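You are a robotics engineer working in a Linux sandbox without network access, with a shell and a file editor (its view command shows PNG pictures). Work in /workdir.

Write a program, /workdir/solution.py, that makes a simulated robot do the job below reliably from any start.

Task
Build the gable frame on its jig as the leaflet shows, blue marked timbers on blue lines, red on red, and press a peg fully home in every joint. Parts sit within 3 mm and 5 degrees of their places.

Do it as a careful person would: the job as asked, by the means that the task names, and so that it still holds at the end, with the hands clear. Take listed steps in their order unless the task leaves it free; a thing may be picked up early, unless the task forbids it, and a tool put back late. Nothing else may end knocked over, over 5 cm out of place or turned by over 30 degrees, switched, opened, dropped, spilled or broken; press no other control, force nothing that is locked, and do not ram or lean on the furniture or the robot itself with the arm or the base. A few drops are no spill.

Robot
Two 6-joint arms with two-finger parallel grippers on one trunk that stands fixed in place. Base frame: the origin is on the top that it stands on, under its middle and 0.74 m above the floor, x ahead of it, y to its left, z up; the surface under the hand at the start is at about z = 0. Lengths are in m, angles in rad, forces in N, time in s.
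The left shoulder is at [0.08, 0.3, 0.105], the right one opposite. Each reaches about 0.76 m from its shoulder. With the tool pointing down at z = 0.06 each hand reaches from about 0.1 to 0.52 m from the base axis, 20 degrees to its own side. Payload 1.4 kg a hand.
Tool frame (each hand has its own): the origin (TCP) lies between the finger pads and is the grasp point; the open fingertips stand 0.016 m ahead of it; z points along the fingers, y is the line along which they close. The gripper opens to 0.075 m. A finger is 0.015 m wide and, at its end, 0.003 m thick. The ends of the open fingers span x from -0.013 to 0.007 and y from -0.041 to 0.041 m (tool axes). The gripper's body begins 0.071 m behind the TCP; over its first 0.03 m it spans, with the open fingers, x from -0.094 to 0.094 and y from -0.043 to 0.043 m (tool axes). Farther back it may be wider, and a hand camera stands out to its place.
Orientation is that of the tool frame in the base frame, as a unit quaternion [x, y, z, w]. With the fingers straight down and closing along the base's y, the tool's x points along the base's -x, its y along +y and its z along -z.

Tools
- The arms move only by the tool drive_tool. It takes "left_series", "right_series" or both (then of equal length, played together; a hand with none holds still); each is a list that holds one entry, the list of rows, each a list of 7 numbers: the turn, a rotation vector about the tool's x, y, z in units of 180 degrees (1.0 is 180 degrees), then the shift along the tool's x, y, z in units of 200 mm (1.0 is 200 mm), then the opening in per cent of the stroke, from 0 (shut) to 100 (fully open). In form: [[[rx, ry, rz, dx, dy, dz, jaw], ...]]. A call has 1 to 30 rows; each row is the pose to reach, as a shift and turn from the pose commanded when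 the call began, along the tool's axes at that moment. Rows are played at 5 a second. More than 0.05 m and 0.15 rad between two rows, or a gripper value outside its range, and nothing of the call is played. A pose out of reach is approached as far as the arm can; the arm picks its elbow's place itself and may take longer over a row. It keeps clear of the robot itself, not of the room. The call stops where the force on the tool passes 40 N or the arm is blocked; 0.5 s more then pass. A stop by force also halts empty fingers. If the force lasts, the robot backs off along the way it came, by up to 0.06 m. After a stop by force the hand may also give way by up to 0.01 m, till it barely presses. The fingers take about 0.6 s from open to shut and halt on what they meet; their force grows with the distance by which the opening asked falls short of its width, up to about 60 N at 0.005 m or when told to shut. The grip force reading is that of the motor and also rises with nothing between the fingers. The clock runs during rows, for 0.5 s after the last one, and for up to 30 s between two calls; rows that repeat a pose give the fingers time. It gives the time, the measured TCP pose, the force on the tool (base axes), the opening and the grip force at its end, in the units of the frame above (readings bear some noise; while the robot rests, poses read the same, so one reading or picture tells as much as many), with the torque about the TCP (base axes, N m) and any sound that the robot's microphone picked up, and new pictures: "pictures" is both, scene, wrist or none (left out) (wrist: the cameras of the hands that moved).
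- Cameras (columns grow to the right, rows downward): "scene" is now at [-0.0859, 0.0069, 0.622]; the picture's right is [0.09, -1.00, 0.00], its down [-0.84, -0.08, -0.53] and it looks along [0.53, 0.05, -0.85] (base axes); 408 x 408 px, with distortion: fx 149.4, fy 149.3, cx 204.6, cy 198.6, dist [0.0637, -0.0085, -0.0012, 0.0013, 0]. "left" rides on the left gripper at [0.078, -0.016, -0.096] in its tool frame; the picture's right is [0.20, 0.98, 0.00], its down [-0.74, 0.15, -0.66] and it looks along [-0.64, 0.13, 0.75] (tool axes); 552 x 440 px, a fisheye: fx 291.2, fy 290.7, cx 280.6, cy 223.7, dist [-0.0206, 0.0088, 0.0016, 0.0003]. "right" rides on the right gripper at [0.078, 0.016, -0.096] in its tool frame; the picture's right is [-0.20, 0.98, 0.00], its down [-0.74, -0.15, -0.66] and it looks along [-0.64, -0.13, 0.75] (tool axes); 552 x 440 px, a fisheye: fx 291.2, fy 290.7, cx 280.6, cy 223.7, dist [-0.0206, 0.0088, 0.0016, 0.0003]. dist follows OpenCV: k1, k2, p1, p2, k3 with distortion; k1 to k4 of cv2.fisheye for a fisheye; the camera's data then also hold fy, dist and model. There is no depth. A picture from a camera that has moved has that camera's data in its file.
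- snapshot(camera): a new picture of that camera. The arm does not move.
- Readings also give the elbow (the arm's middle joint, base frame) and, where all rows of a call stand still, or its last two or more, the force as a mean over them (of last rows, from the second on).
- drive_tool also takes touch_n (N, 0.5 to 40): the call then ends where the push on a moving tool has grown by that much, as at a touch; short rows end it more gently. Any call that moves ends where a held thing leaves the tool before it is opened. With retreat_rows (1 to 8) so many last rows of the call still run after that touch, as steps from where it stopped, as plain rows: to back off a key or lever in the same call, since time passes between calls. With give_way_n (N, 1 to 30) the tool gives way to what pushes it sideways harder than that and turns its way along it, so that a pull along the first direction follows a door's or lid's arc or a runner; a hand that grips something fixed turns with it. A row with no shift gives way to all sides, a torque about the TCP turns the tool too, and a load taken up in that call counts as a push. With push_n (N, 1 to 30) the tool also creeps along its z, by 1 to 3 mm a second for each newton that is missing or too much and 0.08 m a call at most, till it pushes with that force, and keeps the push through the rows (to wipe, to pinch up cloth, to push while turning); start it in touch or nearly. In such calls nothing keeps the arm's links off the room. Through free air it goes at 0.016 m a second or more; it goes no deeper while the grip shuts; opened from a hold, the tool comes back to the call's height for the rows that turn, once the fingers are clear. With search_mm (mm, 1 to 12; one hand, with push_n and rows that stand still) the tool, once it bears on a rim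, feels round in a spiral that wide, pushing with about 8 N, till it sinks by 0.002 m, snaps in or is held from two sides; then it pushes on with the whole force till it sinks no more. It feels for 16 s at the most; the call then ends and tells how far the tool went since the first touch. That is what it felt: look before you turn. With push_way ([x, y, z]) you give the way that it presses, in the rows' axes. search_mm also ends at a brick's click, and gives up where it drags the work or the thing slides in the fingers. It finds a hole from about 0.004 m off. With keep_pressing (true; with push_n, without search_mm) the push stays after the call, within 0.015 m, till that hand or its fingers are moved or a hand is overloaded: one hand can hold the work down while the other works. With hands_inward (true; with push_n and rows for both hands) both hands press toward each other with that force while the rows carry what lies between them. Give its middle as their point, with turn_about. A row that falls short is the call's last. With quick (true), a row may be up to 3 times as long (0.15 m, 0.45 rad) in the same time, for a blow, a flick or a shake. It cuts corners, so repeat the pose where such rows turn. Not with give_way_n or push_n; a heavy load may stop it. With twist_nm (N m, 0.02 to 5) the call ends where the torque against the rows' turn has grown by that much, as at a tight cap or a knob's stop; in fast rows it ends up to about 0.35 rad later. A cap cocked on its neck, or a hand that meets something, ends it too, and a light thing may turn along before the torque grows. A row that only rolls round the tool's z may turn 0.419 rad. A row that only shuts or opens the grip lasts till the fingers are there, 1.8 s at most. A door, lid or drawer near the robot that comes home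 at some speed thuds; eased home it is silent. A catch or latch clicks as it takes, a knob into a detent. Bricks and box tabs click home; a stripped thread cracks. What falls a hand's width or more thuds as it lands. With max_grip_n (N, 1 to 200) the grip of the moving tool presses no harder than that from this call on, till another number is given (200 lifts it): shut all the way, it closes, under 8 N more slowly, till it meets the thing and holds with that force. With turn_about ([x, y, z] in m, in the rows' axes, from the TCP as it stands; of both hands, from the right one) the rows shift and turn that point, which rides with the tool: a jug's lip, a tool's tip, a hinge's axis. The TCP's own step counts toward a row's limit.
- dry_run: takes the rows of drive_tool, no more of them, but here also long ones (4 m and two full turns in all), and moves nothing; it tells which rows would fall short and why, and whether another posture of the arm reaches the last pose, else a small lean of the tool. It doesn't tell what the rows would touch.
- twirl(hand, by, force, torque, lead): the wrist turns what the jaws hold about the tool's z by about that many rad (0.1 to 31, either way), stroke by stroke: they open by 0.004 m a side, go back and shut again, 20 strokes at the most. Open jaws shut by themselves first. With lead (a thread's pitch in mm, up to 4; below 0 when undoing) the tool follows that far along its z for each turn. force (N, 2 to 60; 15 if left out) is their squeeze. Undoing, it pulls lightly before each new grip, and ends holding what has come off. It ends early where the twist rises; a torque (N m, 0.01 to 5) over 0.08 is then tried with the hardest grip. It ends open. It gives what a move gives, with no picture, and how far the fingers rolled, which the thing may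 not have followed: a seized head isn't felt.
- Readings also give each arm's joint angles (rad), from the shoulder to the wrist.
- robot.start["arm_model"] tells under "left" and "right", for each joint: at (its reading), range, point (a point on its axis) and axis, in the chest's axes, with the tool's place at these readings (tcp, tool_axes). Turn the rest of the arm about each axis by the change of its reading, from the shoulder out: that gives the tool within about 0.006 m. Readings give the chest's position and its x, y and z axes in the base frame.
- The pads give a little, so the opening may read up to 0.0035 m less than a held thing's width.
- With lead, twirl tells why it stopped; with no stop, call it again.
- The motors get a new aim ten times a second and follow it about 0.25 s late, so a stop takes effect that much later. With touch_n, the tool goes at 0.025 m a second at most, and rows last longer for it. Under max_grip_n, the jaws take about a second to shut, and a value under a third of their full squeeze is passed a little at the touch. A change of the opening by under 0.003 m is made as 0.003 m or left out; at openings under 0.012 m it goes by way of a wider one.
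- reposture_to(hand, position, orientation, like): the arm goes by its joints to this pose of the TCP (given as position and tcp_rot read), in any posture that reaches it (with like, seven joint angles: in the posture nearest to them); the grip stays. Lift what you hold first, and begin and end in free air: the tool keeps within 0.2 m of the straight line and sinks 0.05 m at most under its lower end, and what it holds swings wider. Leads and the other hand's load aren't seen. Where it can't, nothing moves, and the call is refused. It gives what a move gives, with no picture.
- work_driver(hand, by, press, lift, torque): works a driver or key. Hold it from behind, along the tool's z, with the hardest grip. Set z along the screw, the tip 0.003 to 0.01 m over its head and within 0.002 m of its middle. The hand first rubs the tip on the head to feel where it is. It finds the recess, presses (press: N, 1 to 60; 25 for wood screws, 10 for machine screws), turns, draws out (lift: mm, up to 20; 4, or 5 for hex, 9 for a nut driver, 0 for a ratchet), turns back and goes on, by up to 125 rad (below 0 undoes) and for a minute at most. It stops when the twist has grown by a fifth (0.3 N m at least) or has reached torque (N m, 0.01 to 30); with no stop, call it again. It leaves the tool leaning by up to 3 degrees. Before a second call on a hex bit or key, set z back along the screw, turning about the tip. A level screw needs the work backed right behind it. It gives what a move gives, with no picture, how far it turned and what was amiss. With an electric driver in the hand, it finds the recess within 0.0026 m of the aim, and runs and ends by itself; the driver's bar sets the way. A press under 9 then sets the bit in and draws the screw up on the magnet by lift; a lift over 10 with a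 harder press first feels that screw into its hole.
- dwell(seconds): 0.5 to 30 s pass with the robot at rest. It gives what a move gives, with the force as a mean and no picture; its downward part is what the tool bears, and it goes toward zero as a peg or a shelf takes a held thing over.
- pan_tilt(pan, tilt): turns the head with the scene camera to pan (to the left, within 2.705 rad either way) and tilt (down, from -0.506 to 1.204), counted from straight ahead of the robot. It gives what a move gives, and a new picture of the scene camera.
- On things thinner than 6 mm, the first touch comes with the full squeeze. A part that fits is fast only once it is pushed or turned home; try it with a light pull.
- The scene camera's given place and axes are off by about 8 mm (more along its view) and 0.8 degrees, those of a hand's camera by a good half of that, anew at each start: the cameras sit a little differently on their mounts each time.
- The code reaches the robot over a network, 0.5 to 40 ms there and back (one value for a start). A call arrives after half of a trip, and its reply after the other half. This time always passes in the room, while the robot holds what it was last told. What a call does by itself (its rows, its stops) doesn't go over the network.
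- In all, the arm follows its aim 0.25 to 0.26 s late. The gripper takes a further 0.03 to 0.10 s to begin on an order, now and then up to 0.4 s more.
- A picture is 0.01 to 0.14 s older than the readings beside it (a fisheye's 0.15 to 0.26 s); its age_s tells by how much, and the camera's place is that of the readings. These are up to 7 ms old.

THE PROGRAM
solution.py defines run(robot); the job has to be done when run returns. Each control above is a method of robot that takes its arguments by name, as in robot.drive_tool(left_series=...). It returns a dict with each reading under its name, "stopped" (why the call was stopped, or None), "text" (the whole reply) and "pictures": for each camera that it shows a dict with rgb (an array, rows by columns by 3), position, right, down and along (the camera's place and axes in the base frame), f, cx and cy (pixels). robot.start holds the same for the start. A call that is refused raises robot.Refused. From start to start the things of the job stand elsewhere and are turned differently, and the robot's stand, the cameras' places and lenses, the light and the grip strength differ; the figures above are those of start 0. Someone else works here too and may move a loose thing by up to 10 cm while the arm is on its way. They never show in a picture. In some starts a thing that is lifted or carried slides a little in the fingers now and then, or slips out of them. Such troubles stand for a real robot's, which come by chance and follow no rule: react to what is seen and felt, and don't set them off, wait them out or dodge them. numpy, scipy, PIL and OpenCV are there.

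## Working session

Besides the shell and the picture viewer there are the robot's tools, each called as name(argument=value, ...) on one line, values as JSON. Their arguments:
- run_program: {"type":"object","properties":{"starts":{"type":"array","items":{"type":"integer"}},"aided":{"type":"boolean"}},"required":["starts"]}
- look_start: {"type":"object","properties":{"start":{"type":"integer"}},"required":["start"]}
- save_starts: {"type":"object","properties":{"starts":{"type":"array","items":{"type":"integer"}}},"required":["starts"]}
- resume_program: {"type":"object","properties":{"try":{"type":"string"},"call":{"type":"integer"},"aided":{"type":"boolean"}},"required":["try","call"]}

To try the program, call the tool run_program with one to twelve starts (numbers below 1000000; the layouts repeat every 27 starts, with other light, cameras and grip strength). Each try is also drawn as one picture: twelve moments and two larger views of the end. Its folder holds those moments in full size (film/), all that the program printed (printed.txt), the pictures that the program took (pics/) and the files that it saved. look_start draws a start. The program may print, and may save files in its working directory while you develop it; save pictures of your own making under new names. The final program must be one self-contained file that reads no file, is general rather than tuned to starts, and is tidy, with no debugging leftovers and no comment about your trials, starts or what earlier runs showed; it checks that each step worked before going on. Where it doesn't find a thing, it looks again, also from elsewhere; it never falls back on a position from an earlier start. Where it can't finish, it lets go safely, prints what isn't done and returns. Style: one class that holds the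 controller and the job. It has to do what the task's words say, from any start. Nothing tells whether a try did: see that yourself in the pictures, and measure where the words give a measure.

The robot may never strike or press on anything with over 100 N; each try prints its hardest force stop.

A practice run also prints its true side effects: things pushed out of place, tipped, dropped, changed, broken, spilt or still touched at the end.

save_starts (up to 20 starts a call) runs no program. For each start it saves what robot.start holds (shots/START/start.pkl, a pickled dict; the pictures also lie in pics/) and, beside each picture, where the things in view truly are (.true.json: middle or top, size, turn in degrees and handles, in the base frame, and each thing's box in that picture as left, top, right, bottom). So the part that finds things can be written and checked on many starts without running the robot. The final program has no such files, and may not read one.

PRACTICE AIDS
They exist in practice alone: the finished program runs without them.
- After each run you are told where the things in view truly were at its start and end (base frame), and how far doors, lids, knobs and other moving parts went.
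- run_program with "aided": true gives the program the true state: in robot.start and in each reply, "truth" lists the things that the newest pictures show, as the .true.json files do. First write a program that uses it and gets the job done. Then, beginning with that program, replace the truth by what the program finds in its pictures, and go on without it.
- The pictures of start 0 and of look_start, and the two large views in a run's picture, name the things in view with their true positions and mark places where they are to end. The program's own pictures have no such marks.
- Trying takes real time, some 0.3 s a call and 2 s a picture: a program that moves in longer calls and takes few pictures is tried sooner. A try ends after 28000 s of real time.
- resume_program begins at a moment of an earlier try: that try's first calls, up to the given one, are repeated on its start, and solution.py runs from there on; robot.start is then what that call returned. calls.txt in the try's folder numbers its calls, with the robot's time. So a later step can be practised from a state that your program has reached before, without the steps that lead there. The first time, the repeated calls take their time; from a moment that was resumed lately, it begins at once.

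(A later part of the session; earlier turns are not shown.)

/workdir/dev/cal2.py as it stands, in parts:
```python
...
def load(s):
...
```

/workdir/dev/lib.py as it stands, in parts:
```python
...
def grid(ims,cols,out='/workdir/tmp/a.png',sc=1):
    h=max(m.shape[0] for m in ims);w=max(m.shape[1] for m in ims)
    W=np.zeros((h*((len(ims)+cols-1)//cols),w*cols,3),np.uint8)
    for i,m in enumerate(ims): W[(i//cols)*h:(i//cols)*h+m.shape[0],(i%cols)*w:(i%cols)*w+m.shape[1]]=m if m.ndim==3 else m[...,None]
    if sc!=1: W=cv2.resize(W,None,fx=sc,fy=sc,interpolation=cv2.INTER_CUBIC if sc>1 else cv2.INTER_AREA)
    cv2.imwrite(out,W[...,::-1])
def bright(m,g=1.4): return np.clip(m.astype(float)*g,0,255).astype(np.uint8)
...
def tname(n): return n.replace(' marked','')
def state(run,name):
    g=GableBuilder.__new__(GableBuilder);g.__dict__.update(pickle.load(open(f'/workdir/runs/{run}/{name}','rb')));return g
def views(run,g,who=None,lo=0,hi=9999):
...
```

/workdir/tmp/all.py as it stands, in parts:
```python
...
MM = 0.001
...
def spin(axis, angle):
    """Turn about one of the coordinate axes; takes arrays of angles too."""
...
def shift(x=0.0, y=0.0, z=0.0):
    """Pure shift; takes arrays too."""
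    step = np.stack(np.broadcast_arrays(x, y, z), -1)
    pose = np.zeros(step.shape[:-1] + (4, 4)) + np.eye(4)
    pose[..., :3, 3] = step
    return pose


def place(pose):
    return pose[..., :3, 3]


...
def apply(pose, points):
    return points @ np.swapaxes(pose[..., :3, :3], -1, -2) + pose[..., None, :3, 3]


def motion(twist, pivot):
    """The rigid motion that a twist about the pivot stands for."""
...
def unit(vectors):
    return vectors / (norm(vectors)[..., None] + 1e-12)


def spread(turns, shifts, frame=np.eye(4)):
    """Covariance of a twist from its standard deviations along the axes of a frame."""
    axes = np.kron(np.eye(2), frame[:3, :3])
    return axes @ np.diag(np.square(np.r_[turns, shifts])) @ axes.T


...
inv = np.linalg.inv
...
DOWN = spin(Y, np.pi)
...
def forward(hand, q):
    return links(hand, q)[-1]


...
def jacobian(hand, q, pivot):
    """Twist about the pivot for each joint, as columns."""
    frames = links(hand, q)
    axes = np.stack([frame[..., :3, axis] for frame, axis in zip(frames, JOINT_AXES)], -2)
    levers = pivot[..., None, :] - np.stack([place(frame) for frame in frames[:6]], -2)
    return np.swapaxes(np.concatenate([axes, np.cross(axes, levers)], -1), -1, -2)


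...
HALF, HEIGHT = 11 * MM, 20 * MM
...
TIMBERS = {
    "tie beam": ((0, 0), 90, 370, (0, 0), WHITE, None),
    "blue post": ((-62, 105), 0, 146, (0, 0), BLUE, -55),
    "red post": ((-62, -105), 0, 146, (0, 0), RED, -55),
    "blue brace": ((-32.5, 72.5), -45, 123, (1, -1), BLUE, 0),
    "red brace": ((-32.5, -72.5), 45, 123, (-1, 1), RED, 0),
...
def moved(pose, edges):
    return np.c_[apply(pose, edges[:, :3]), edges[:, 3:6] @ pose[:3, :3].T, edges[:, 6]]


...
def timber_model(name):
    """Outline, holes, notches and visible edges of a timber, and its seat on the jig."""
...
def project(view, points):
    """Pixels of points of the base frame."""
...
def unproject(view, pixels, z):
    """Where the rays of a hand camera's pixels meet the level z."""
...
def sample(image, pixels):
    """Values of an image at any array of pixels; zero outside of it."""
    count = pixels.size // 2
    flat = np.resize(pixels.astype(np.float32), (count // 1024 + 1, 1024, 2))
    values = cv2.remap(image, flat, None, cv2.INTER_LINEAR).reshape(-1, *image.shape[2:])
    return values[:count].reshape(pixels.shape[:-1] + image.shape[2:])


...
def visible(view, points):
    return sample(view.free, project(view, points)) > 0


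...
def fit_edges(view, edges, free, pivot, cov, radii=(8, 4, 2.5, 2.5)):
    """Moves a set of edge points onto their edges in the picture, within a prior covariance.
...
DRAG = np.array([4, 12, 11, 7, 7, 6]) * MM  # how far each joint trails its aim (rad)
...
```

```bash
cd /workdir && cat src/e_motion.py src/f_survey.py; echo ------; cat dev/hook.py dev/lib.py dev/x2.py dev/x1.py dev/build.sh
```

```text
    # ---- what is in the way

    def hull(self, arm, opening=None):
        """Points on the gripper, its camera and what it holds, in the tool frame."""
        solids = gripper_solids(arm.opening if opening is None else opening)
        parts = [solid[::3] for solid in solids] + [place(arm.mount) + 0.015 * np.r_[np.eye(3), -np.eye(3)]]
        if arm.held is not None:
            parts.append(prism(arm.held, arm.grip)[::2])
        return np.vstack(parts)

    def room(self, points):
        """Least distance of each set of points from the leaflet, the head's pole and the arms' feet."""
        x, y, z = np.moveaxis(apply(inv(self.jig), points), -1, 0)
        gaps = [np.maximum.reduce([0.9 * (0.197 + 0.42 * z - x), np.abs(y) - 0.225, z - 0.28]),
                norm(points[..., :2] - (0.0, 0.0)) - 0.075]
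        gaps += [norm(points[..., :2] - arm_base(hand)[:2]) - 0.06 for hand in SIDE]
        return np.minimum.reduce(gaps).min(-1)

    def reachable(self, arm, tools, hull, margin=0.05):
        """Whether the arm reaches these tool poses with room round the hull."""
        return (slack(self.joints(arm, tools)) > margin) & (self.room(apply(tools, hull)) > 5 * MM)

    # ---- moving

    def take(self, reply):
        self.reply = reply
        for arm in self.arms:
            arm.q, arm.width = inverse(arm.hand, self.read_pose(arm.hand)), reply[arm.hand + "_grip_width"]

    def resync(self, arm):
        """Commands the pose that the arm has, so that its commanded pose is known again."""
        q = np.clip(arm.q, LOWER + 0.01, UPPER - 0.01)
        pose = forward(arm.hand, q)
        self.take(self.robot.reposture_to(hand=arm.hand, position=place(pose).tolist(),
                                          orientation=Rotation.from_matrix(pose[:3, :3]).as_quat().tolist()))
        arm.want, arm.aim, arm.way, arm.synced = q, q, np.zeros(6), True

    def drive(self, arm, aims, hold=0, look=False, **options):
        """Plays joint aims as rows of the tool; with look it gives the view at the end."""
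        rows = [arm.aim]
        for aim in np.clip(aims, LOWER + 0.003, UPPER - 0.003):
            step = twist_between(*forward(arm.hand, np.array([rows[-1], aim])))
            count = int(max(norm(step[:3]) / 0.14, norm(step[3:]) / 0.045)) + 1
            rows += list(np.linspace(rows[-1], aim, count + 1)[1:])
        rows = np.array(rows[1:] + rows[-1:] * (hold + look))
        for first in range(0, len(rows), 30):
            part = rows[first:first + 30]
            steps = inv(forward(arm.hand, arm.aim)) @ forward(arm.hand, part)
            series = np.c_[Rotation.from_matrix(steps[:, :3, :3]).as_rotvec() / np.pi, place(steps) / 0.2,
                           np.full(len(part), 100 * arm.opening / STROKE)]
            pictures = "wrist" if look and first + 30 >= len(rows) else "none"
            self.take(self.robot.drive_tool(**{arm.hand + "_series": [series.tolist()]}, pictures=pictures, **options))
            arm.aim = part[-1]
            if self.reply["stopped"] or "out of reach" in self.reply["text"]:
                arm.synced = False
                raise Trouble(f"the {arm.hand} arm stopped short ({self.reply['stopped'] or 'out of reach'})")
        return self.make_view(arm, self.reply["pictures"][arm.hand]) if look else None

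    def follow(self, arm, path, **options):
        """Leads the joints along a path; each aim runs ahead by what friction holds the joint back."""
        aims = []
        for q in path:
            arm.way = np.where(np.abs(q - arm.want) > 2e-4, np.sign(q - arm.want), arm.way)
            arm.want = q
            aims.append(q + DRAG * arm.way)
        return self.drive(arm, aims, **options)

    def ready(self, arm):
        if not arm.synced:
            self.resync(arm)

    def move(self, arm, tool, pace=0.02, **options):
        """Takes the tool to a pose in a straight line, by at most pace a row."""
        self.ready(arm)
        start = self.tool(arm, arm.want)
        twist = twist_between(start, tool)
        shares = eased(max(norm(twist[3:]), norm(twist[:3]) / 3) / pace)
        path = self.joints(arm, motion(shares[:, None] * twist, place(start)) @ start)
        if slack(path).min() < -0.03:
            raise Trouble(f"the {arm.hand} arm does not reach there")
        return self.follow(arm, path, **options)

    def rise(self, arm, height, **options):
        """Lifts the tool as straight up as the joints' limits allow."""
        self.ready(arm)
        path = [arm.want]
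        for step in np.diff(eased(height / 0.015), prepend=0) * height:
            q = path[-1]
            slope = jacobian(arm.hand, q, place(forward(arm.hand, q))) * np.repeat([0.1, 1], 3)[:, None]
            stiffness = 1e-5 + 1e-6 / np.maximum(np.minimum(q - LOWER, UPPER - q) - 0.01, 1e-3)**3
            path.append(q + np.linalg.solve(slope.T @ slope + np.diag(stiffness), slope[5] * step))
        return self.follow(arm, path[1:], **options)

    def travel(self, arm, tool, **options):
        """Takes the tool to a pose by the joints, in an arc over everything on the table."""
        self.ready(arm)
        hull, goal = self.hull(arm), self.joints(arm, tool)
        if slack(goal) < 0:
            raise Trouble(f"the {arm.hand} arm does not reach there")
        lacking = TRAVEL_FLOOR - apply(self.tool(arm, arm.want), hull)[:, 2].min()
        if lacking > 0.01:
            self.rise(arm, lacking)
        shares = np.linspace(0, 1, 61)[:, None]
        line, arch = arm.want + shares * (goal - arm.want), np.sin(np.pi * shares)**0.7
        routes = []
        for back, fold in itertools.product((0, 0.06, 0.15, 0.3, 0.5), (0, 0.15, 0.4)):
            path = line + arch * np.array([0, -back - fold, 1.4 * fold, 0.6 * back, 0, 0])
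            path = np.clip(path, np.minimum(LOWER + 0.03, line), np.maximum(UPPER - 0.03, line))
            tools = self.tool(arm, path)
            points = apply(tools, hull)
            gaps = np.c_[points[..., 2].min(1) - TRAVEL_FLOOR, self.room(points) - 0.02]
            shortfall = (np.minimum(gaps[[0, -1]].min(0), 0) - gaps).max()
            routes.append((max(shortfall, MM), back + fold, path, tools))
            if shortfall < MM:
                break
        *_, path, tools = min(routes, key=lambda route: route[:2])
        steps = twist_between(tools[:-1], tools[1:])
        rows = np.r_[0, np.cumsum(np.maximum(norm(steps[:, :3]) / 0.125, norm(steps[:, 3:]) / 0.04) + 1e-6)]
        marks = eased(rows[-1]) * rows[-1]
        return self.follow(arm, np.transpose([np.interp(marks, rows, angles) for angles in path.T]), **options)

    def look(self, arm):
        self.ready(arm)
        return self.drive(arm, [arm.aim], look=True)

    def set_opening(self, arm, opening, **options):
        self.ready(arm)
        arm.opening = float(np.clip(opening, 0, STROKE))
        return self.drive(arm, [arm.aim], hold=3, **options)

    def park(self, arm):
        """Takes an arm out of the other one's way."""
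        spot = arm_base(arm.hand) + (0.27, 0.09 * SIDE[arm.hand], 0.02)
        if norm(place(self.tool(arm)) - spot) > 0.03:
            self.travel(arm, upright(arm.hand, spot, 0.15))

    def other(self, arm):
        return self.right if arm is self.left else self.left

    # ---- calibration

    def calibrate(self, arm):
        """Looks at the jig's lines from varied postures until the arm's errors are known."""
        self.park(self.other(arm))
        side, seen = SIDE[arm.hand], 0
        for x, y, z, roll, lean in CALIBRATION_POSES + CALIBRATION_POSES[::-1]:
            spot = apply(self.jig, np.array([[x, side * y - 0.04 * (side < 0), z]]))[0]
            tools = upright(arm.hand, spot, np.arange(0, 1, 0.1), side * roll, side * lean)
            tools = tools[self.reachable(arm, tools, self.hull(arm), 0.1)]
            if len(tools):
                seen += self.sight_jig(self.travel(arm, tools[0], look=True))
            if seen == len(CALIBRATION_POSES):
                return
        if seen < 4:
            raise Trouble(f"the {arm.hand} camera does not find the jig")

    # ---- finding things

    def survey(self, arm, spots, most=10):
        """Views of these spots on the table, from as few places as will do."""
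        self.park(self.other(arm))
        arm.opening = STROKE
        azimuth, radius, roll = np.array(list(itertools.product(
            np.arange(-2.0, 2.01, 0.25), np.arange(0.18, 0.6, 0.06), (0, -0.8, 0.8, -1.6, 1.6)))).T
        places = arm_base(arm.hand) + np.c_[radius * np.cos(azimuth), radius * np.sin(azimuth), 0 * radius + 0.025]
        places[:, :2] += self.rng.uniform(-0.02, 0.02, 2)
        tools = upright(arm.hand, places[:, None], np.arange(0, 0.8, 0.15), roll[:, None])
        able = self.reachable(arm, tools, self.hull(arm), 0.08)
        able &= ((places[:, 1] * SIDE[arm.hand] > -0.08) & (np.abs(places[:, 1]) < 0.62) & (places[:, 0] > 0.03))[:, None]
        tools = tools[np.arange(len(tools)), able.argmax(1)][able.any(1)]
        blind = SimpleNamespace(picture=arm.lens, pose=self.mount(arm))
        blind.free = cv2.erode(self.free_pixels(blind, np.eye(4), STROKE), np.ones((15, 15), np.uint8))
        rays = spots - place(tools @ blind.pose)[:, None]
        covers = visible(blind, apply(inv(tools), spots)) & (-unit(rays)[..., 2] > 0.72)
        views, unseen = [], np.ones(len(spots), bool)
        while len(views) < most and (covers & unseen).sum(1).max() > 0.004 * len(spots):
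            gain = (covers & unseen).sum(1)
            best = (gain / (1 + 0.08 * norm(self.joints(arm, tools) - arm.want))).argmax()
            views.append(self.travel(arm, tools[best], look=True))
            unseen &= ~covers[best]
        return views

    def table_spots(self, arm):
        """A grid over the arm's side of the table."""
        spots = np.reshape(np.meshgrid(np.arange(0.02, 0.72, 0.02), np.arange(-0.58, 0.7, 0.02), [0.01]), (3, -1)).T
        across = (spots[:, 1] - self.jig[1, 3] - 0.15 * (arm is self.left)) * SIDE[arm.hand]
        return spots[(across > 0) & (self.room(spots[:, None]) > 0.015) & (norm(spots - arm_base(arm.hand)) < 0.68)]
------


# ======== DEV HOOK ========
import pickle, time, os, traceback
np.set_printoptions(precision=3,suppress=True,linewidth=200)
class Tap:
    def __init__(s,r): s.r=r; s.start=r.start; s.Refused=r.Refused; s.n=0; s.calls=[]
    def __getattr__(s,k):
        f=getattr(s.r,k)
        def call(**a):
            res=f(**a); s.n+=1
            if res.get('stopped') or 'out of reach' in res['text'] or 'short' in res['text']: print('   !',s.n,k,res.get('stopped'),[l[:200] for l in res['text'].split('\n') if 'reach' in l or 'short' in l])
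            for l in res['text'].split('\n'):
                if 'sound' in l.lower() or 'microphone' in l.lower(): print('   ~',s.n,l[:150])
            return res
        return call
def dump(g,name):
    st={k:v for k,v in g.__dict__.items() if k not in('robot','reply')}
    pickle.dump(st,open(name,'wb'))
def hooked(robot,state=None):
    os.makedirs('v',exist_ok=True); cv2.setNumThreads(0)
    if state:
        s=int(os.getcwd().split('start')[1].split('_')[0]); state=state.format(s)
        g=GableBuilder(SimpleNamespace(start=pickle.load(open(f'/workdir/shots/{s}/start.pkl','rb'))))
        st=pickle.load(open('/workdir/runs/'+state,'rb'))
        for new,old in zip(g.arms,st['arms']):
            for k,x in new.__dict__.items(): old.__dict__.setdefault(k,x)
        fresh=g.timbers
        for n,t in st['timbers'].items():
            for k,x in fresh[n].__dict__.items():
                if k not in('pose','seated') or k not in t.__dict__: t.__dict__[k]=x
        st.pop('lines'); g.__dict__.update(st); g.robot=Tap(robot); g.reply=robot.start
    else: g=GableBuilder(Tap(robot))
    mk=g.make_view
    def make_view(arm,picture):
        v=mk(arm,picture); g.last_view=None
        d=dict(hand=arm.hand,pose=v.pose.copy(),cov=v.cov,q=arm.q,aim=arm.aim,width=arm.width,n=g.robot.n,who=[f.name for f in traceback.extract_stack()[-7:-1]],
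               picture={k:x for k,x in picture.items() if k!='rgb'},png=cv2.imencode('.png',picture['rgb'])[1],held=getattr(arm.held,'name',None),grip=arm.grip,truth=g.reply.get('truth'))
        pickle.dump(d,open(f'v/{g.robot.n:04d}.pkl','wb')); return v
    g.__class__.make_view0=g.__class__.make_view
    object.__setattr__(g,'make_view',make_view)
    return g
_dump=dump
def dump(g,name):
    st={k:v for k,v in g.__dict__.items() if k not in('robot','reply','make_view')}
    pickle.dump(st,open(name,'wb')); print('saved',name,'at call',g.robot.n,'clock',g.reply['clock'],'cpu',round(time.process_time()))
import pickle, sys, json, glob, os, time
open('/workdir/tmp/all.py','w').write(''.join(open(f).read() for f in sorted(glob.glob('/workdir/src/*.py'))));exec(compile(open('/workdir/tmp/all.py').read(),'/workdir/tmp/all.py','exec'))
np.set_printoptions(precision=3,suppress=True,linewidth=170)
def oldpics(run,tag=None):
    L=pickle.load(open(f'/workdir/runs/{run}/log.pkl','rb'));out=[];last=None
    for t,res,c in L:
        if 'clock' in res: last=res
        if res.get('pictures') and (tag is None or t==tag):
            for cam,p in res['pictures'].items(): p['cam']=cam;p['res']=last;p['cmd']=c;p['tag']=t;out.append(p)
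    return out
def grid(ims,cols,out='/workdir/tmp/a.png',sc=1):
    h=max(m.shape[0] for m in ims);w=max(m.shape[1] for m in ims)
    W=np.zeros((h*((len(ims)+cols-1)//cols),w*cols,3),np.uint8)
    for i,m in enumerate(ims): W[(i//cols)*h:(i//cols)*h+m.shape[0],(i%cols)*w:(i%cols)*w+m.shape[1]]=m if m.ndim==3 else m[...,None]
    if sc!=1: W=cv2.resize(W,None,fx=sc,fy=sc,interpolation=cv2.INTER_CUBIC if sc>1 else cv2.INTER_AREA)
    cv2.imwrite(out,W[...,::-1])
def bright(m,g=1.4): return np.clip(m.astype(float)*g,0,255).astype(np.uint8)
def overlay(view,sets,sc=2,g=1.3):
    im=cv2.resize(bright(view.picture['rgb'],g),None,fx=sc,fy=sc,interpolation=cv2.INTER_CUBIC)
    for P,col in sets:
        for u in project(view,P[:,:3]):
            if abs(u).max()<2000: cv2.circle(im,tuple(np.round(((u+.5)*sc-.5)*16).astype(int).tolist()),14,col,-1,cv2.LINE_AA,4)
    return im
def truth(s):
    seen={}
    for c in ['scene','left','right']:
        for t in json.load(open(f'/workdir/shots/{s}/pics/000_{c}.true.json'))['things']:
            seen[(t['name'],tuple(t['centre']))]=t
    return list(seen.values())
def readpose(res,h):
    T=shift(*res[h+'_position']);T[:3,:3]=Rotation.from_quat(res[h+'_tcp_rot']).as_matrix();return T
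def offline(run):
    s=int(run.split('start')[1]); st=pickle.load(open(f'/workdir/shots/{s}/start.pkl','rb'))
    return GableBuilder(SimpleNamespace(start=st))
def oldview(g,p):
    h=p['cam'];arm=g.left if h=='left' else g.right
    arm.q=inverse(h,readpose(p['res'],h));T=shift(*p['cmd'][h][0]);T[:3,:3]=p['cmd'][h][1];arm.aim=inverse(h,T);arm.width=p['res'][h+'_grip_width']
    return g.make_view(arm,p)
def tname(n): return n.replace(' marked','')
def state(run,name):
    g=GableBuilder.__new__(GableBuilder);g.__dict__.update(pickle.load(open(f'/workdir/runs/{run}/{name}','rb')));return g
def views(run,g,who=None,lo=0,hi=9999):
    out=[]
    for f in sorted(glob.glob(f'/workdir/runs/{run}/v/*.pkl')):
        if not lo<=int(f[-8:-4])<=hi: continue
        d=pickle.load(open(f,'rb'))
        if who and who not in d['who']: continue
        d['picture']['rgb']=cv2.imdecode(d.pop('png'),1);v=SimpleNamespace(**d);v.arm=g.left if v.hand=='left' else g.right
        v.free=g.free_pixels(v,g.view_tool(v),v.width);out.append(v)
    return out
def run(robot):
    g=hooked(robot,'008_start{}/cal.pkl'); L,R=g.left,g.right
    def show(a,t=''): print(t,a.hand,g.robot.n,'q-want',((a.q-a.want)*1e3).round(0),'F',g.reply[a.hand+'_contact_force'],'M',g.reply[a.hand+'_moment'],'w',a.width)
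    PR=shift(.007,0,.010)@spin(Y,-np.pi/2);PL=shift(0,0,.02)@spin(Y,.26)
    TR=shift(.2,0,.11)@spin(Z,.25)@spin(X,.78)@DOWN@spin(Z,np.pi/2)
    TL=TR@PR@spin(Z,np.pi/2)@inv(PL)
    print(g.joints(R,TR),g.joints(L,TL))
    R.opening=.008;L.opening=.028
    try:
        g.travel(R,TR,look=True);show(R)
        g.travel(L,TL@shift(z=-.05),look=True);show(L)
        for d in (-.03,-.02,-.01,-.005,0,.003):
            g.move(L,TL@shift(z=d),look=d in(-.01,0));show(L,d);show(R)
        print(g.reply['text'][:900])
        g.look(R); g.set_opening(L,.013,look=True);show(L)
    except Trouble as e: print(e,g.reply['text'][:1200])
    g.move(L,TL@shift(z=-.05)); g.park(R); L.opening=0; D=[]
    for spot,pit,roll in (((.06,.0),0,0),((.06,.0),.26,0),((-.06,.05),0,1.5),((.06,-.1),.3,1.0)):
        p=apply(g.jig,np.array([[*spot,.016]]))[0];T=upright('left',p,pit,roll)
        g.travel(L,shift(z=.03)@T)
        for d in (.004,0,-.005,-.01,-.02,-.035,-.02,-.005,.004):
            try: v=g.move(L,shift(z=d)@T,pace=.005,hold=3,look=d in(.004,-.035))
            except Trouble as e: print(e);break
            print(pit,roll,d,'dq',((L.q-L.aim)*1e3).round(0),'F',g.reply['left_contact_force'],'M',g.reply['left_moment'],'p',((place(g.tool(L))-p)*1e3).round(1))
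            D.append((L.q,L.aim,g.reply['left_contact_force'],g.reply['left_moment'],d))
        g.move(L,shift(z=.03)@T)
    pickle.dump(D,open('kp.pkl','wb'))
def run(robot):
    g=hooked(robot)
    for arm in g.arms:
        g.calibrate(arm); print(arm.hand,len(g.sightings),g.calibration[:3],g.guess[:3],g.robot.n)
    print((g.calibration[3:].reshape(2,-1)*1000).round())
    dump(g,'cal.pkl')
    for arm in g.arms[::-1]:
        V=g.survey(arm,g.table_spots(arm),12); print(arm.hand,len(V),g.robot.n)
    dump(g,'survey.pkl')
#!/bin/bash
# build.sh [experiment file]: without an argument, the clean solution
cd /workdir; if [ -z "$1" ]; then cat src/*.py > solution.py; else cat src/*.py dev/hook.py $1 > solution.py; fi
python3 -c "import ast;ast.parse(open('solution.py').read())" && wc -l solution.py
```

View /workdir/start0/pics/000_scene.png

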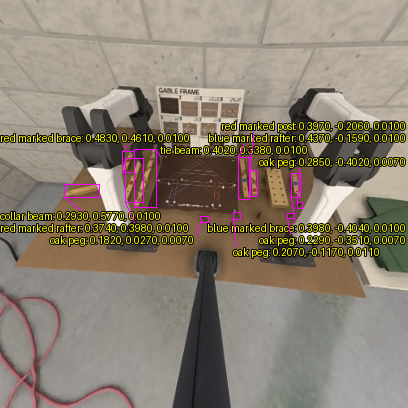

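```bash
cd /workdir && python3 - <<'E'
s=open('dev/x2.py').read()
s=s.replace("TR=shift(.2,0,.11)@spin(Z,.25)@spin(X,.78)@DOWN@spin(Z,np.pi/2)","TR=forward('right',np.array((0.55,0.22,2.02,0.98,0.81,1.51)))")
open('dev/x2.py','w').write(s)
E
dev/build.sh dev/x2.py
```

```text
878 solution.py
```

resume_program(try="008_start0", call=20)

```text
start 0: the program ran to its end; ended at 187 s after 59 calls; force stops 0; side effects: none; picture: runs/010_start0/film.png
truly, at the start (base frame, m): tie beam middle [0.402, 0.338, 0.01], turned 1.0 degrees; collar beam middle [0.293, 0.577, 0.01], turned -66.0 degrees; blue marked post middle [0.234, 0.447, 0.01], turned 0.0 degrees; blue marked brace middle [0.398, -0.404, 0.01], turned -6.0 degrees; blue marked rafter middle [0.437, -0.159, 0.01], turned 2.0 degrees; red marked post middle [0.397, -0.206, 0.01], turned -1.0 degrees; red marked brace middle [0.483, 0.461, 0.01], turned 1.0 degrees; red marked rafter middle [0.374, 0.398, 0.01], turned 1.0 degrees; oak peg middle [0.229, -0.351, 0.007], turned 133.0 degrees; oak peg middle [0.182, 0.027, 0.007], turned 62.0 degrees; oak peg middle [0.345, -0.253, 0.007], turned 35.0 degrees; oak peg middle [0.417, -0.257, 0.007], turned -13.0 degrees; oak peg middle [0.207, -0.117, 0.011], turned 170.0 degrees; oak peg middle [0.628, -0.206, 0.007], turned -38.0 degrees; oak peg middle [0.285, -0.402, 0.007], turned 139.0 degrees; oak peg middle [0.512, -0.256, 0.007], turned -92.0 degrees
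truly, at the end (base frame, m): collar beam middle [0.293, 0.577, 0.01], turned -66.0 degrees; blue marked post middle [0.234, 0.447, 0.01], turned 0.0 degrees; blue marked brace middle [0.398, -0.404, 0.01], turned -6.0 degrees; blue marked rafter middle [0.437, -0.159, 0.01], turned 2.0 degrees; red marked post middle [0.397, -0.206, 0.01], turned -1.0 degrees; red marked brace middle [0.483, 0.461, 0.01], turned 1.0 degrees; red marked rafter middle [0.374, 0.398, 0.01], turned 1.0 degrees; oak peg middle [0.229, -0.351, 0.007], turned 133.0 degrees; oak peg middle [0.182, 0.027, 0.007], turned 62.0 degrees; oak peg middle [0.345, -0.253, 0.007], turned 35.0 degrees; oak peg middle [0.417, -0.257, 0.007], turned -13.0 degrees; oak peg middle [0.207, -0.117, 0.011], turned 170.0 degrees; oak peg middle [0.628, -0.206, 0.007], turned -38.0 degrees; oak peg middle [0.285, -0.402, 0.007], turned 139.0 degrees; oak peg middle [0.512, -0.256, 0.007], turned -92.0 degrees; oak peg middle [0.22, -0.218, 0.007], turned -28.0 degrees
8, 8.4] M [0.13, 0.16, 0.0] p [ 0.3  1.6 -1.2]
0.26 0 -0.02 dq [ -3. -43. -31.  49.  -1.   1.] F [1.5, -1.9, 11.9] M [0.15, 0.24, -0.01] p [-0.5  1.2 -2. ]
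0.26 0 -0.035 dq [ -3. -71. -44.  79.  -1.  -1.] F [-1.3, 0.6, 16.7] M [0.21, 0.3, 0.03] p [-0.9  0.8 -3.3]
0.26 0 -0.02 dq [ -3. -32.   7.  19.  -1.  -0.] F [-4.6, 2.2, 2.4] M [0.06, -0.01, 0.03] p [-1.5  1.5 -1.9]
0.26 0 -0.005 dq [-4. -9. 13. -7.  3. -1.] F [-3.2, 1.7, -0.5] M [-0.08, -0.04, 0.0] p [1.1 0.2 2.6]
0.26 0 0.004 dq [-3. -1.  6. -4.  1. -1.] F [-1.4, 1.2, -0.5] M [0.0, -0.06, 0.03] p [ 1.8 -0.  10. ]
0 1.5 0.004 dq [ 0. -7. -5.  2. -3. -9.] F [0.0, 0.9, 1.9] M [-0.02, 0.03, 0.03] p [-1.   0.1  2.1]
0 1.5 0 dq [  2. -10.  -6.   5.  -1.  -4.] F [-0.3, 0.4, 2.0] M [0.01, 0.03, 0.05] p [-0.2  1.3 -0.8]
0 1.5 -0.005 dq [ -0. -17. -17.  21.  -2.  -5.] F [0.7, -1.0, 5.6] M [-0.01, 0.17, 0.0] p [-0.7  0.  -1. ]
0 1.5 -0.01 dq [ -1. -23. -29.  41.   1.  -5.] F [0.5, -1.3, 10.2] M [0.03, 0.21, 0.0] p [-0.6  0.1 -1.3]
0 1.5 -0.02 dq [ -6. -45. -41.  67.  12. -10.] F [-0.9, -0.3, 15.4] M [0.05, 0.32, 0.03] p [-0.6  0.3 -2.2]
0 1.5 -0.035 dq [-10. -79. -62. 114.  18. -11.] F [-4.5, 0.6, 24.5] M [0.09, 0.46, 0.01] p [-0.8  0.3 -3.3]
0 1.5 -0.02 dq [ -9. -31. -10.  43.  19. -11.] F [-4.0, 1.3, 7.1] M [0.06, 0.03, 0.01] p [-0.4  0.6 -1.5]
0 1.5 -0.005 dq [-5. -6.  9. -4.  7. -3.] F [-1.9, 0.9, -0.8] M [0.04, -0.03, 0.05] p [ 0.7 -1.3  0.8]
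0 1.5 0.004 dq [-5.  6. 11. -6.  9. -2.] F [-2.2, -0.5, -1.5] M [0.02, -0.06, 0.04] p [ 0.1 -0.2  5.6]
0.3 1.0 0.004 dq [  0. -12.  -9.   9.  -5.   0.] F [1.4, 0.4, 2.0] M [0.0, 0.04, -0.03] p [-2.  -0.4  4.6]
0.3 1.0 0 dq [  1. -12.  -7.   5.  -3.   1.] F [1.1, 0.0, 2.4] M [0.03, 0.07, -0.03] p [-1.3 -0.2  0.2]
0.3 1.0 -0.005 dq [ -0. -16. -17.  19.  -1.   1.] F [2.5, -2.2, 5.1] M [0.1, 0.12, -0.03] p [-1.4 -0.5 -0.5]
0.3 1.0 -0.01 dq [ -1. -28. -12.  18.   5.  -0.] F [1.3, -2.6, 6.6] M [0.11, 0.16, -0.05] p [-1.2  0.1 -0.9]
0.3 1.0 -0.02 dq [ -4. -41. -26.  41.  14.  -1.] F [1.7, -3.6, 10.5] M [0.21, 0.19, 0.03] p [-1.4  0.1 -1.6]
0.3 1.0 -0.035 dq [ -9. -65. -39.  67.  29.  -1.] F [-1.6, -1.1, 15.3] M [0.28, 0.26, -0.01] p [-1.5 -0.2 -3.2]
0.3 1.0 -0.02 dq [ -5. -28.  12.   9.  16.  -1.] F [-4.9, 4.3, 1.2] M [0.01, -0.07, 0.01] p [-2.3  0.3 -1.9]
0.3 1.0 -0.005 dq [ -3. -14.  16. -11.   9.   1.] F [-4.0, 3.7, -0.8] M [-0.02, -0.03, 0.01] p [-0.  -2.   6.4]
0.3 1.0 0.004 dq [ -2.  -5.  16. -11.   7.  -1.] F [-3.7, 2.1, -1.0] M [-0.01, -0.08, 0.02] p [-0.4 -1.2 11.1]
```

```bash
cd /workdir && head -40 runs/010_start0/printed.txt | cut -c1-260; ls runs/010_start0/v runs/010_start0/film
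```

```text
[0.536 0.235 1.989 1.006 0.784 1.554] [-1.134 -0.407  2.416  0.255 -0.189  1.452]
 right 1 q-want [-1. -7.  5.  2. -3. -0.] F [5.2, 1.8, -0.8] M [-0.1, -0.04, 0.04] w 0.008
 left 2 q-want [ -6. -11.   5.   2.   3.  -1.] F [2.0, -0.8, 0.9] M [0.03, 0.02, 0.07] w 0.0277
-0.03 left 3 q-want [-3.  5. -0.  5.  4. -3.] F [1.2, 1.1, 1.6] M [0.06, 0.0, -0.05] w 0.0277
 right 3 q-want [ -2. -10.  10.  -2.  -4.   4.] F [2.7, 1.1, 0.5] M [-0.06, -0.06, 0.01] w 0.008
-0.02 left 4 q-want [1. 5. 2. 2. 0. 1.] F [0.3, 1.9, 1.6] M [0.08, 0.04, -0.08] w 0.0277
 right 4 q-want [ -2. -10.  10.  -2.  -4.   4.] F [2.3, 0.8, -0.7] M [-0.1, -0.05, 0.04] w 0.008
-0.01 left 5 q-want [ 3.  2.  5.  3. -1.  3.] F [0.7, 1.9, 2.5] M [0.05, 0.03, -0.05] w 0.0277
 right 5 q-want [ -2. -10.  10.  -2.  -4.   4.] F [3.1, 1.6, 0.0] M [-0.07, -0.03, 0.03] w 0.008
-0.005 left 6 q-want [-3.  2.  3.  6.  7. -1.] F [1.6, 2.0, 2.7] M [0.08, 0.02, -0.02] w 0.0277
 right 6 q-want [ -2. -10.  10.  -2.  -4.   4.] F [3.1, 0.7, 0.1] M [-0.05, -0.03, 0.01] w 0.008
0 left 7 q-want [-0.  6. -2.  9.  4.  1.] F [1.1, 0.4, 2.5] M [0.06, 0.03, -0.04] w 0.0277
 right 7 q-want [ -2. -10.  10.  -1.  -4.   3.] F [2.8, 1.3, 0.8] M [-0.05, -0.04, 0.0] w 0.008
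0.003 left 8 q-want [ 0.  4. -0.  6.  4.  2.] F [0.4, 1.4, 1.5] M [0.09, 0.02, -0.06] w 0.0277
 right 8 q-want [-3. -8.  9. -1. -4.  3.] F [2.4, 0.8, -0.6] M [0.04, 0.03, 0.01] w 0.008
clock: 80.6
left_position: [0.2187, -0.0119, 0.1326]
left_tcp_rot: [0.88, 0.21, -0.016, 0.427]
left_contact_force: [0.4, 1.4, 1.5]
left_moment: [0.09, 0.02, -0.06]
left_grip_width: 0.0277
left_grip_force: 0.1
left_joint angles: [1.136, -0.391, 0.0, 2.417, 0.248, 1.388, -1.452]
left_elbow: [0.026, 0.373, 0.349]
right_position: [0.2394, -0.0221, 0.1004]
right_tcp_rot: [0.467, 0.797, 0.156, -0.349]
right_contact_force: [2.4, 0.8, -0.6]
right_moment: [0.04, 0.03, 0.01]
right_grip_width: 0.008
right_grip_force: 0.1
right_joint angles: [0.532, 0.227, 0.0, 1.997, 1.005, 0.791, 1.557]
right_elbow: [0.1279, -0.2601, 0.362]
left joints allow a turn about the tool's z of: [0.524, -3.665]
chest position: [-0.0001, -0.0001, 0.105]
chest axes: [[1.0, 0.0, 0.0], [0.0, 1.0, 0.0], [0.0, 0.0, 1.0]]
head pan, tilt: [0.093, 1.014]
 left 10 q-want [1. 4. 0. 5. 4. 2.] F [-0.3, 1.4, 1.5] M [0.03, 0.0, -0.04] w 0.0128
0 0 0.004 dq [-1. -7. -4.  4. -5.  5.] F [1.2, -0.6, 1.4] M [0.0, 0.02, 0.0] p [-0.7  1.7  0.9]
0 0 0 dq [ -2. -10.  -3.   4.  -6.   2.] F [2.4, -1.5, 1.7] M [0.0, 0.05, -0.03] p [-1.3  0.6 -2. ]
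0 0 -0.005 dq [ -2. -13. -16.  18.  -6.   2.] F [4.9, -2.3, 4.8] M [-0.01, 0.1, -0.04] p [-1.   0.6 -1.8]
runs/010_start0/film:
00_60s.png
01_75s.png
02_81s.png
03_96s.png
04_103s.png
05_117s.png
06_123s.png
07_139s.png
08_147s.png
09_163s.png
10_173s.png
11_187s.png

runs/010_start0/v:
0001.pkl
0002.pkl
0005.pkl
0007.pkl
0009.pkl
0010.pkl
0014.pkl
0019.pkl
0022.pkl
0026.pkl
0031.pkl
0034.pkl
0038.pkl
0043.pkl
0046.pkl
0050.pkl
0055.pkl
0058.pkl
```

View /workdir/runs/010_start0/film.png

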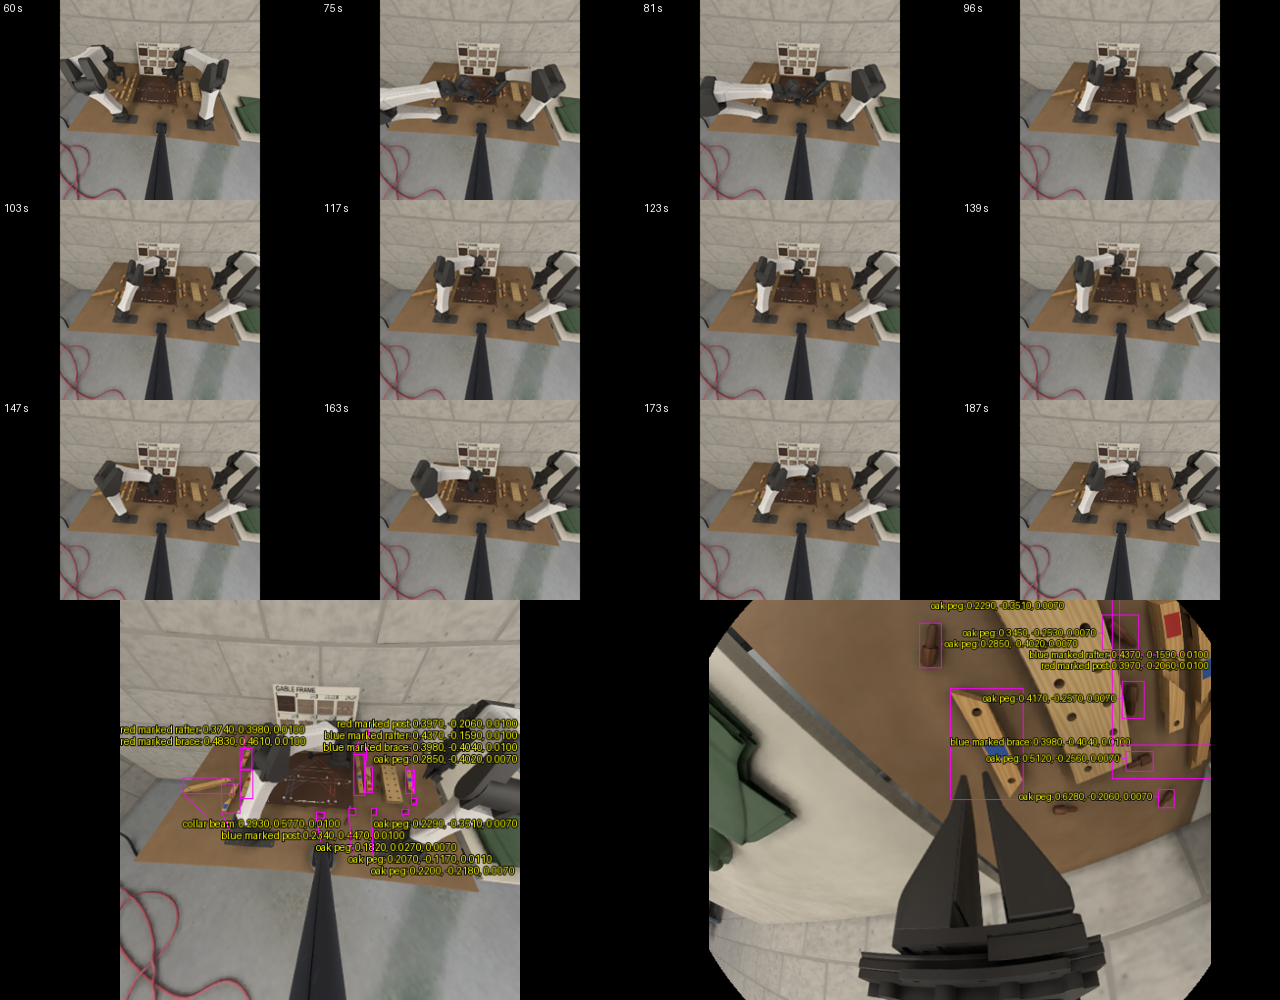

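```bash
cd /workdir && cat > tmp/t13.py <<'E'
exec(open('/workdir/dev/lib.py').read())
g=state('008_start0','cal.pkl')
V=views('010_start0',g,hi=10)
grid([bright(v.picture['rgb'],1.5) for v in V],3)
D=pickle.load(open('runs/010_start0/kp.pkl','rb'))
A=[];B=[]
for q,aim,F,M,d in D:
    J=jacobian('left',q,place(forward('left',q)))
    tau=J.T@np.r_[M,F];A.append(tau);B.append(q-aim)
A=np.array(A);B=np.array(B)
for j in range(6):
    k=(A[:,j]@B[:,j])/(B[:,j]@B[:,j]);print(j,k,np.std(A[:,j]-k*B[:,j]),np.std(A[:,j]))
E
python3 tmp/t13.py; sed -n 38,48p runs/010_start0/printed.txt
```

```text
0 55.66117668209295 0.26924186568634095 0.32681367978887466
1 86.04969051805574 1.1649791693998468 2.2490694878761976
2 99.12966534913743 0.6014448904868253 2.0263677945302576
3 -2.706891921855442 0.8294716910335183 0.8442600987104316
4 7.069281683431217 0.1438330333299622 0.15186107632613582
5 6.722580103128324 0.10278451108470922 0.1063421617103212
0 0 0.004 dq [-1. -7. -4.  4. -5.  5.] F [1.2, -0.6, 1.4] M [0.0, 0.02, 0.0] p [-0.7  1.7  0.9]
0 0 0 dq [ -2. -10.  -3.   4.  -6.   2.] F [2.4, -1.5, 1.7] M [0.0, 0.05, -0.03] p [-1.3  0.6 -2. ]
0 0 -0.005 dq [ -2. -13. -16.  18.  -6.   2.] F [4.9, -2.3, 4.8] M [-0.01, 0.1, -0.04] p [-1.   0.6 -1.8]
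0 0 -0.01 dq [ -2. -17. -27.  32.  -5.   2.] F [5.7, -3.7, 8.3] M [0.07, 0.08, -0.02] p [-0.7  0.8 -2. ]
0 0 -0.02 dq [ -3. -36. -33.  46.  -4.   2.] F [4.2, -3.3, 10.1] M [0.15, 0.23, 0.0] p [-1.   0.7 -2.9]
0 0 -0.035 dq [ -2. -69. -33.  63.  -6.   3.] F [0.5, -1.1, 13.5] M [0.14, 0.3, -0.02] p [-1.4  0.7 -4.1]
0 0 -0.02 dq [ -2. -28.  10.  15.  -5.   2.] F [-7.0, 5.5, 1.4] M [0.02, 0.0, 0.01] p [-2.3  1.4 -2.8]
0 0 -0.005 dq [ -2. -12.  15.  -6.  -5.   3.] F [-4.2, 3.6, -1.1] M [-0.06, 0.0, -0.01] p [0.9 0.1 4. ]
0 0 0.004 dq [-1. -8. 16. -5. -5.  3.] F [-4.6, 2.6, -1.7] M [-0.05, -0.01, 0.02] p [ 0.1  0.9 10.9]
0.26 0 0.004 dq [ -4. -13.  -2.   3.   0.  -1.] F [-0.8, 1.1, 1.0] M [-0.01, 0.04, 0.03] p [-1.3  1.1  3. ]
0.26 0 0 dq [ -4. -14.  -5.   5.   1.  -1.] F [-0.2, -0.1, 2.2] M [-0.01, 0.04, 0.05] p [-0.9  0.9  0.4]
```

View /workdir/tmp/a.png

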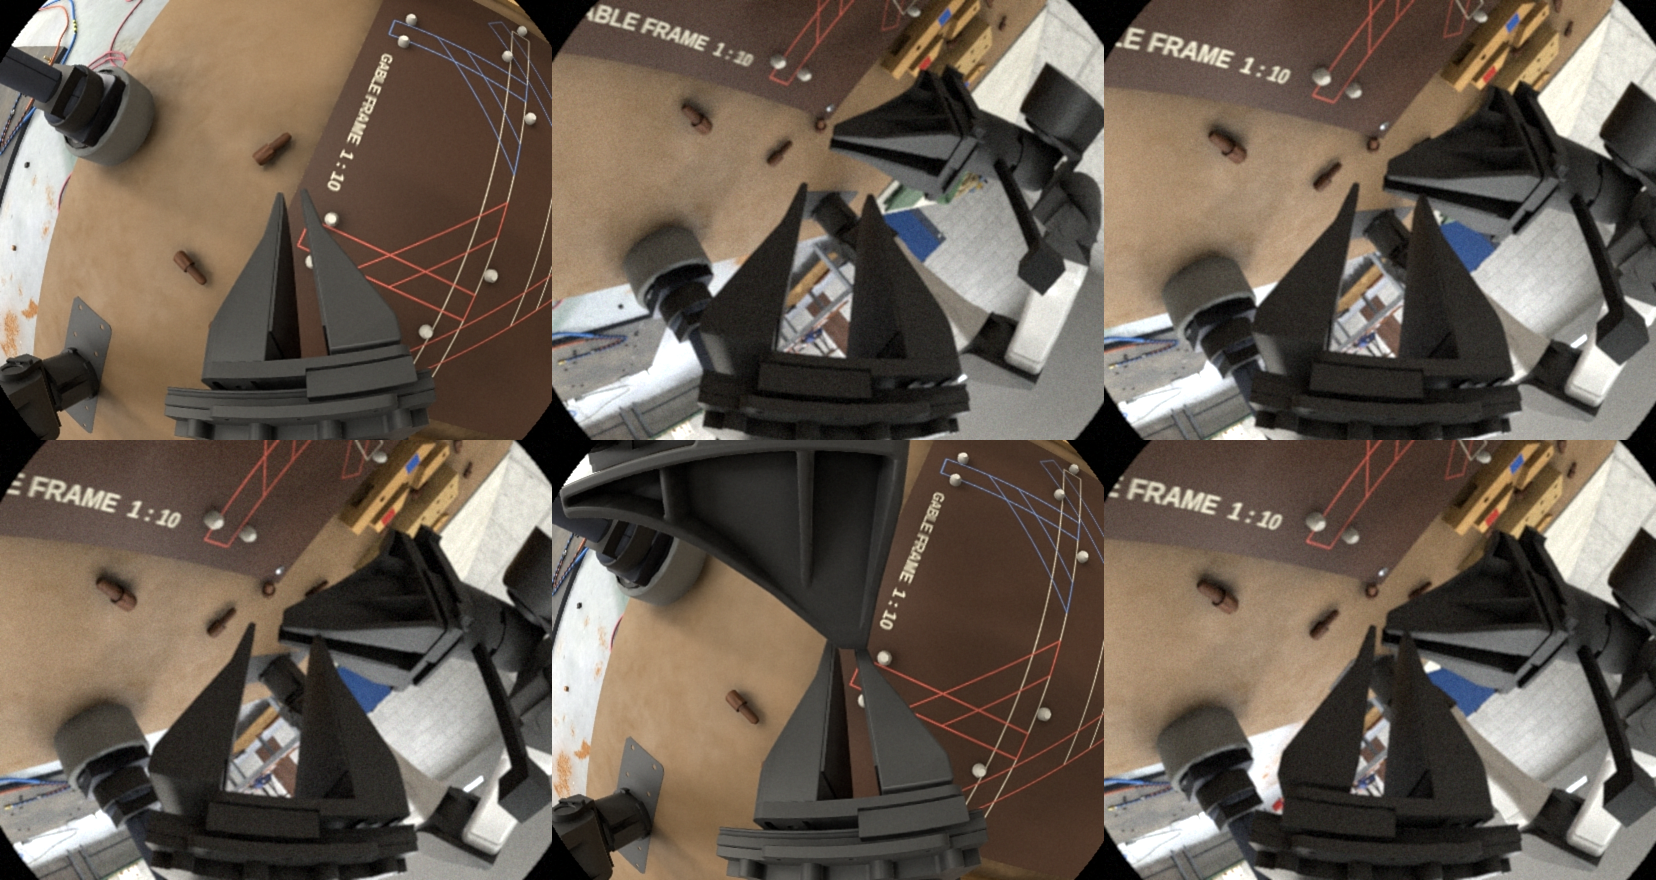

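```bash
cd /workdir
cat > tmp/t13.py <<'E'
exec(open('/workdir/dev/lib.py').read())
from scipy.optimize import least_squares
D=pickle.load(open('runs/010_start0/kp.pkl','rb'))
D=[d for i,d in enumerate(D) if i%9 in(3,4,5)]
def res(k):
    kp=np.r_[80,80,k[0],k[1],k[2],10];out=[]
    for q,aim,F,M,d in D:
        tip=place(forward('left',q)@shift(z=.016));J=jacobian('left',q,tip)[3:]
        dq=q-aim;dq=np.sign(dq)*np.maximum(abs(dq)-DRAG*.8,0)
        A=J.T/kp[:,None];f=np.linalg.lstsq(A,dq,rcond=None)[0];out.append(dq-A@f)
        if len(sys.argv)>1: print(f,F,(out[-1]*1e3).round())
    return np.concatenate(out)
r=least_squares(res,[80,10,10]);print(r.x,r.fun.std(),res([80,10,10]).std())
sys.argv.append('x');res([80,10,10])
g=state('008_start0','survey.pkl');V=views('008_start0',g,'survey')
print([t for t in V[0].truth if 'peg' not in t['name']][0])
E
python3 tmp/t13.py
```

```text
[71.287  3.071 18.045] 0.0030382330836232177 0.004614644883728438
[-0.586  0.36   3.094] [5.7, -3.7, 8.3] [  0.   7. -12.   1.  -0.   0.]
[-0.857  0.516  6.433] [4.2, -3.3, 10.1] [ 0.  5. -9.  1. -0.  0.]
[-1.262  0.769 11.468] [0.5, -1.1, 13.5] [ 0. -2.  4. -0. -0.  0.]
[-1.518  0.914  3.903] [2.0, -1.8, 8.4] [  0.   7. -12.   2.  -0.  -0.]
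[-2.659  1.605  7.764] [1.5, -1.9, 11.9] [ 0.  4. -7.  1. -0. -0.]
[-4.719  2.871 13.695] [-1.3, 0.6, 16.7] [ 0.  4. -7.  1. -0. -0.]
[-2.1    0.094  6.054] [0.5, -1.3, 10.2] [ 5.  6. -9.  2. -1.  6.]
[-3.998  0.165 12.242] [-0.9, -0.3, 15.4] [ 6.  5. -8.  2. -1.  5.]
[-7.338  0.289 22.221] [-4.5, 0.6, 24.5] [10.  4. -8.  3. -3. 12.]
[-1.426  0.572  2.931] [1.3, -2.6, 6.6] [ 3. -2.  3. -0. -1.  2.]
[-2.956  1.667  6.092] [1.7, -3.6, 10.5] [ 5.  1. -5.  1. -2.  4.]
[-5.14   3.139 10.755] [-1.6, -1.1, 15.3] [ 2.  3. -8.  2. -2.  6.]
{'name': 'tie beam', 'centre': [0.402, 0.338, 0.01], 'size': [0.37, 0.022, 0.02], 'yaw': 1.0, 'tilt': 0, 'foot_top_z': [0.0, 0.02]}
```

```bash
cd /workdir && cat > tmp/t14.py <<'E'
exec(open('/workdir/dev/lib.py').read())
run=sys.argv[1]
g=state(run,'survey.pkl');V=views(run,g,'survey')
T={}
for v in V:
    for t in v.truth:
        if tname(t['name']) in TIMBERS: T[tname(t['name'])]=t
ims=[]
for name in TIMBERS:
    m=timber_model(name);t=T[name];best=None
    for v in V:
        for flip in (0,180):
            P=shift(*t['centre'][:2],HEIGHT)@spin(Z,np.radians(t['yaw']+flip))
            vis=visible(v,moved(P,m.edges)[:,:3]).mean()
            if vis<.95: continue
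            for dx in (-.006,0,.006):
              for dy in (-.006,0,.006):
                Q=shift(dx,dy)@P
                f=fit_edges(v,moved(Q,m.edges),v.free,place(Q),spread([.003,.003,.03],[.006,.006,.001]))
                sc=f.share*-unit(place(Q)-place(v.pose))[2]
                if best is None or sc>best[0]: best=(sc,v,f.motion@Q,f.share)
    if best is None: continue
    _,v,P,sh=best;print(name,sh,place(P),t['centre'])
    k=4;xs=np.arange(-195*k,195*k)/k*MM;ys=np.arange(-20*k,20*k)/k*MM
    G=np.dstack([*np.meshgrid(xs,-ys),np.zeros((len(ys),len(xs)))])
    im=bright(sample(v.picture['rgb'],project(v,apply(P,G))),1.3)
    for e in m.edges:
        p=unproject(v,project(v,apply(P,e[None,:3])),P[2,3]);p=apply(inv(P),p)[0]
        cv2.circle(im,(int((p[0]/MM+195)*k),int((20-p[1]/MM)*k)),1,(0,255,0),-1)
    for x in range(-190,191,10): cv2.line(im,((x+195)*k,0),((x+195)*k,8 if x%50 else 20),(255,255,255),1)
    cv2.putText(im,name,(5,150),0,.6,(255,255,255),1)
    ims.append(im)
grid(ims,1)
E
python3 tmp/t14.py 008_start0
```

```text
tie beam 0.8916967509025271 [0.388 0.343 0.02 ] [0.402, 0.338, 0.01]
blue post 0.9916666666666667 [0.221 0.452 0.021] [0.234, 0.447, 0.01]
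red post 0.8916666666666667 [ 0.39  -0.201  0.019] [0.397, -0.206, 0.01]
blue brace 1.0 [ 0.395 -0.398  0.02 ] [0.398, -0.404, 0.01]
red brace 0.9666666666666667 [0.467 0.471 0.02 ] [0.483, 0.461, 0.01]
blue rafter 0.8374384236453202 [ 0.43  -0.154  0.02 ] [0.437, -0.159, 0.01]
red rafter 0.8669724770642202 [0.362 0.404 0.021] [0.374, 0.398, 0.01]
collar beam 0.6726190476190477 [0.281 0.565 0.02 ] [0.293, 0.577, 0.01]
```

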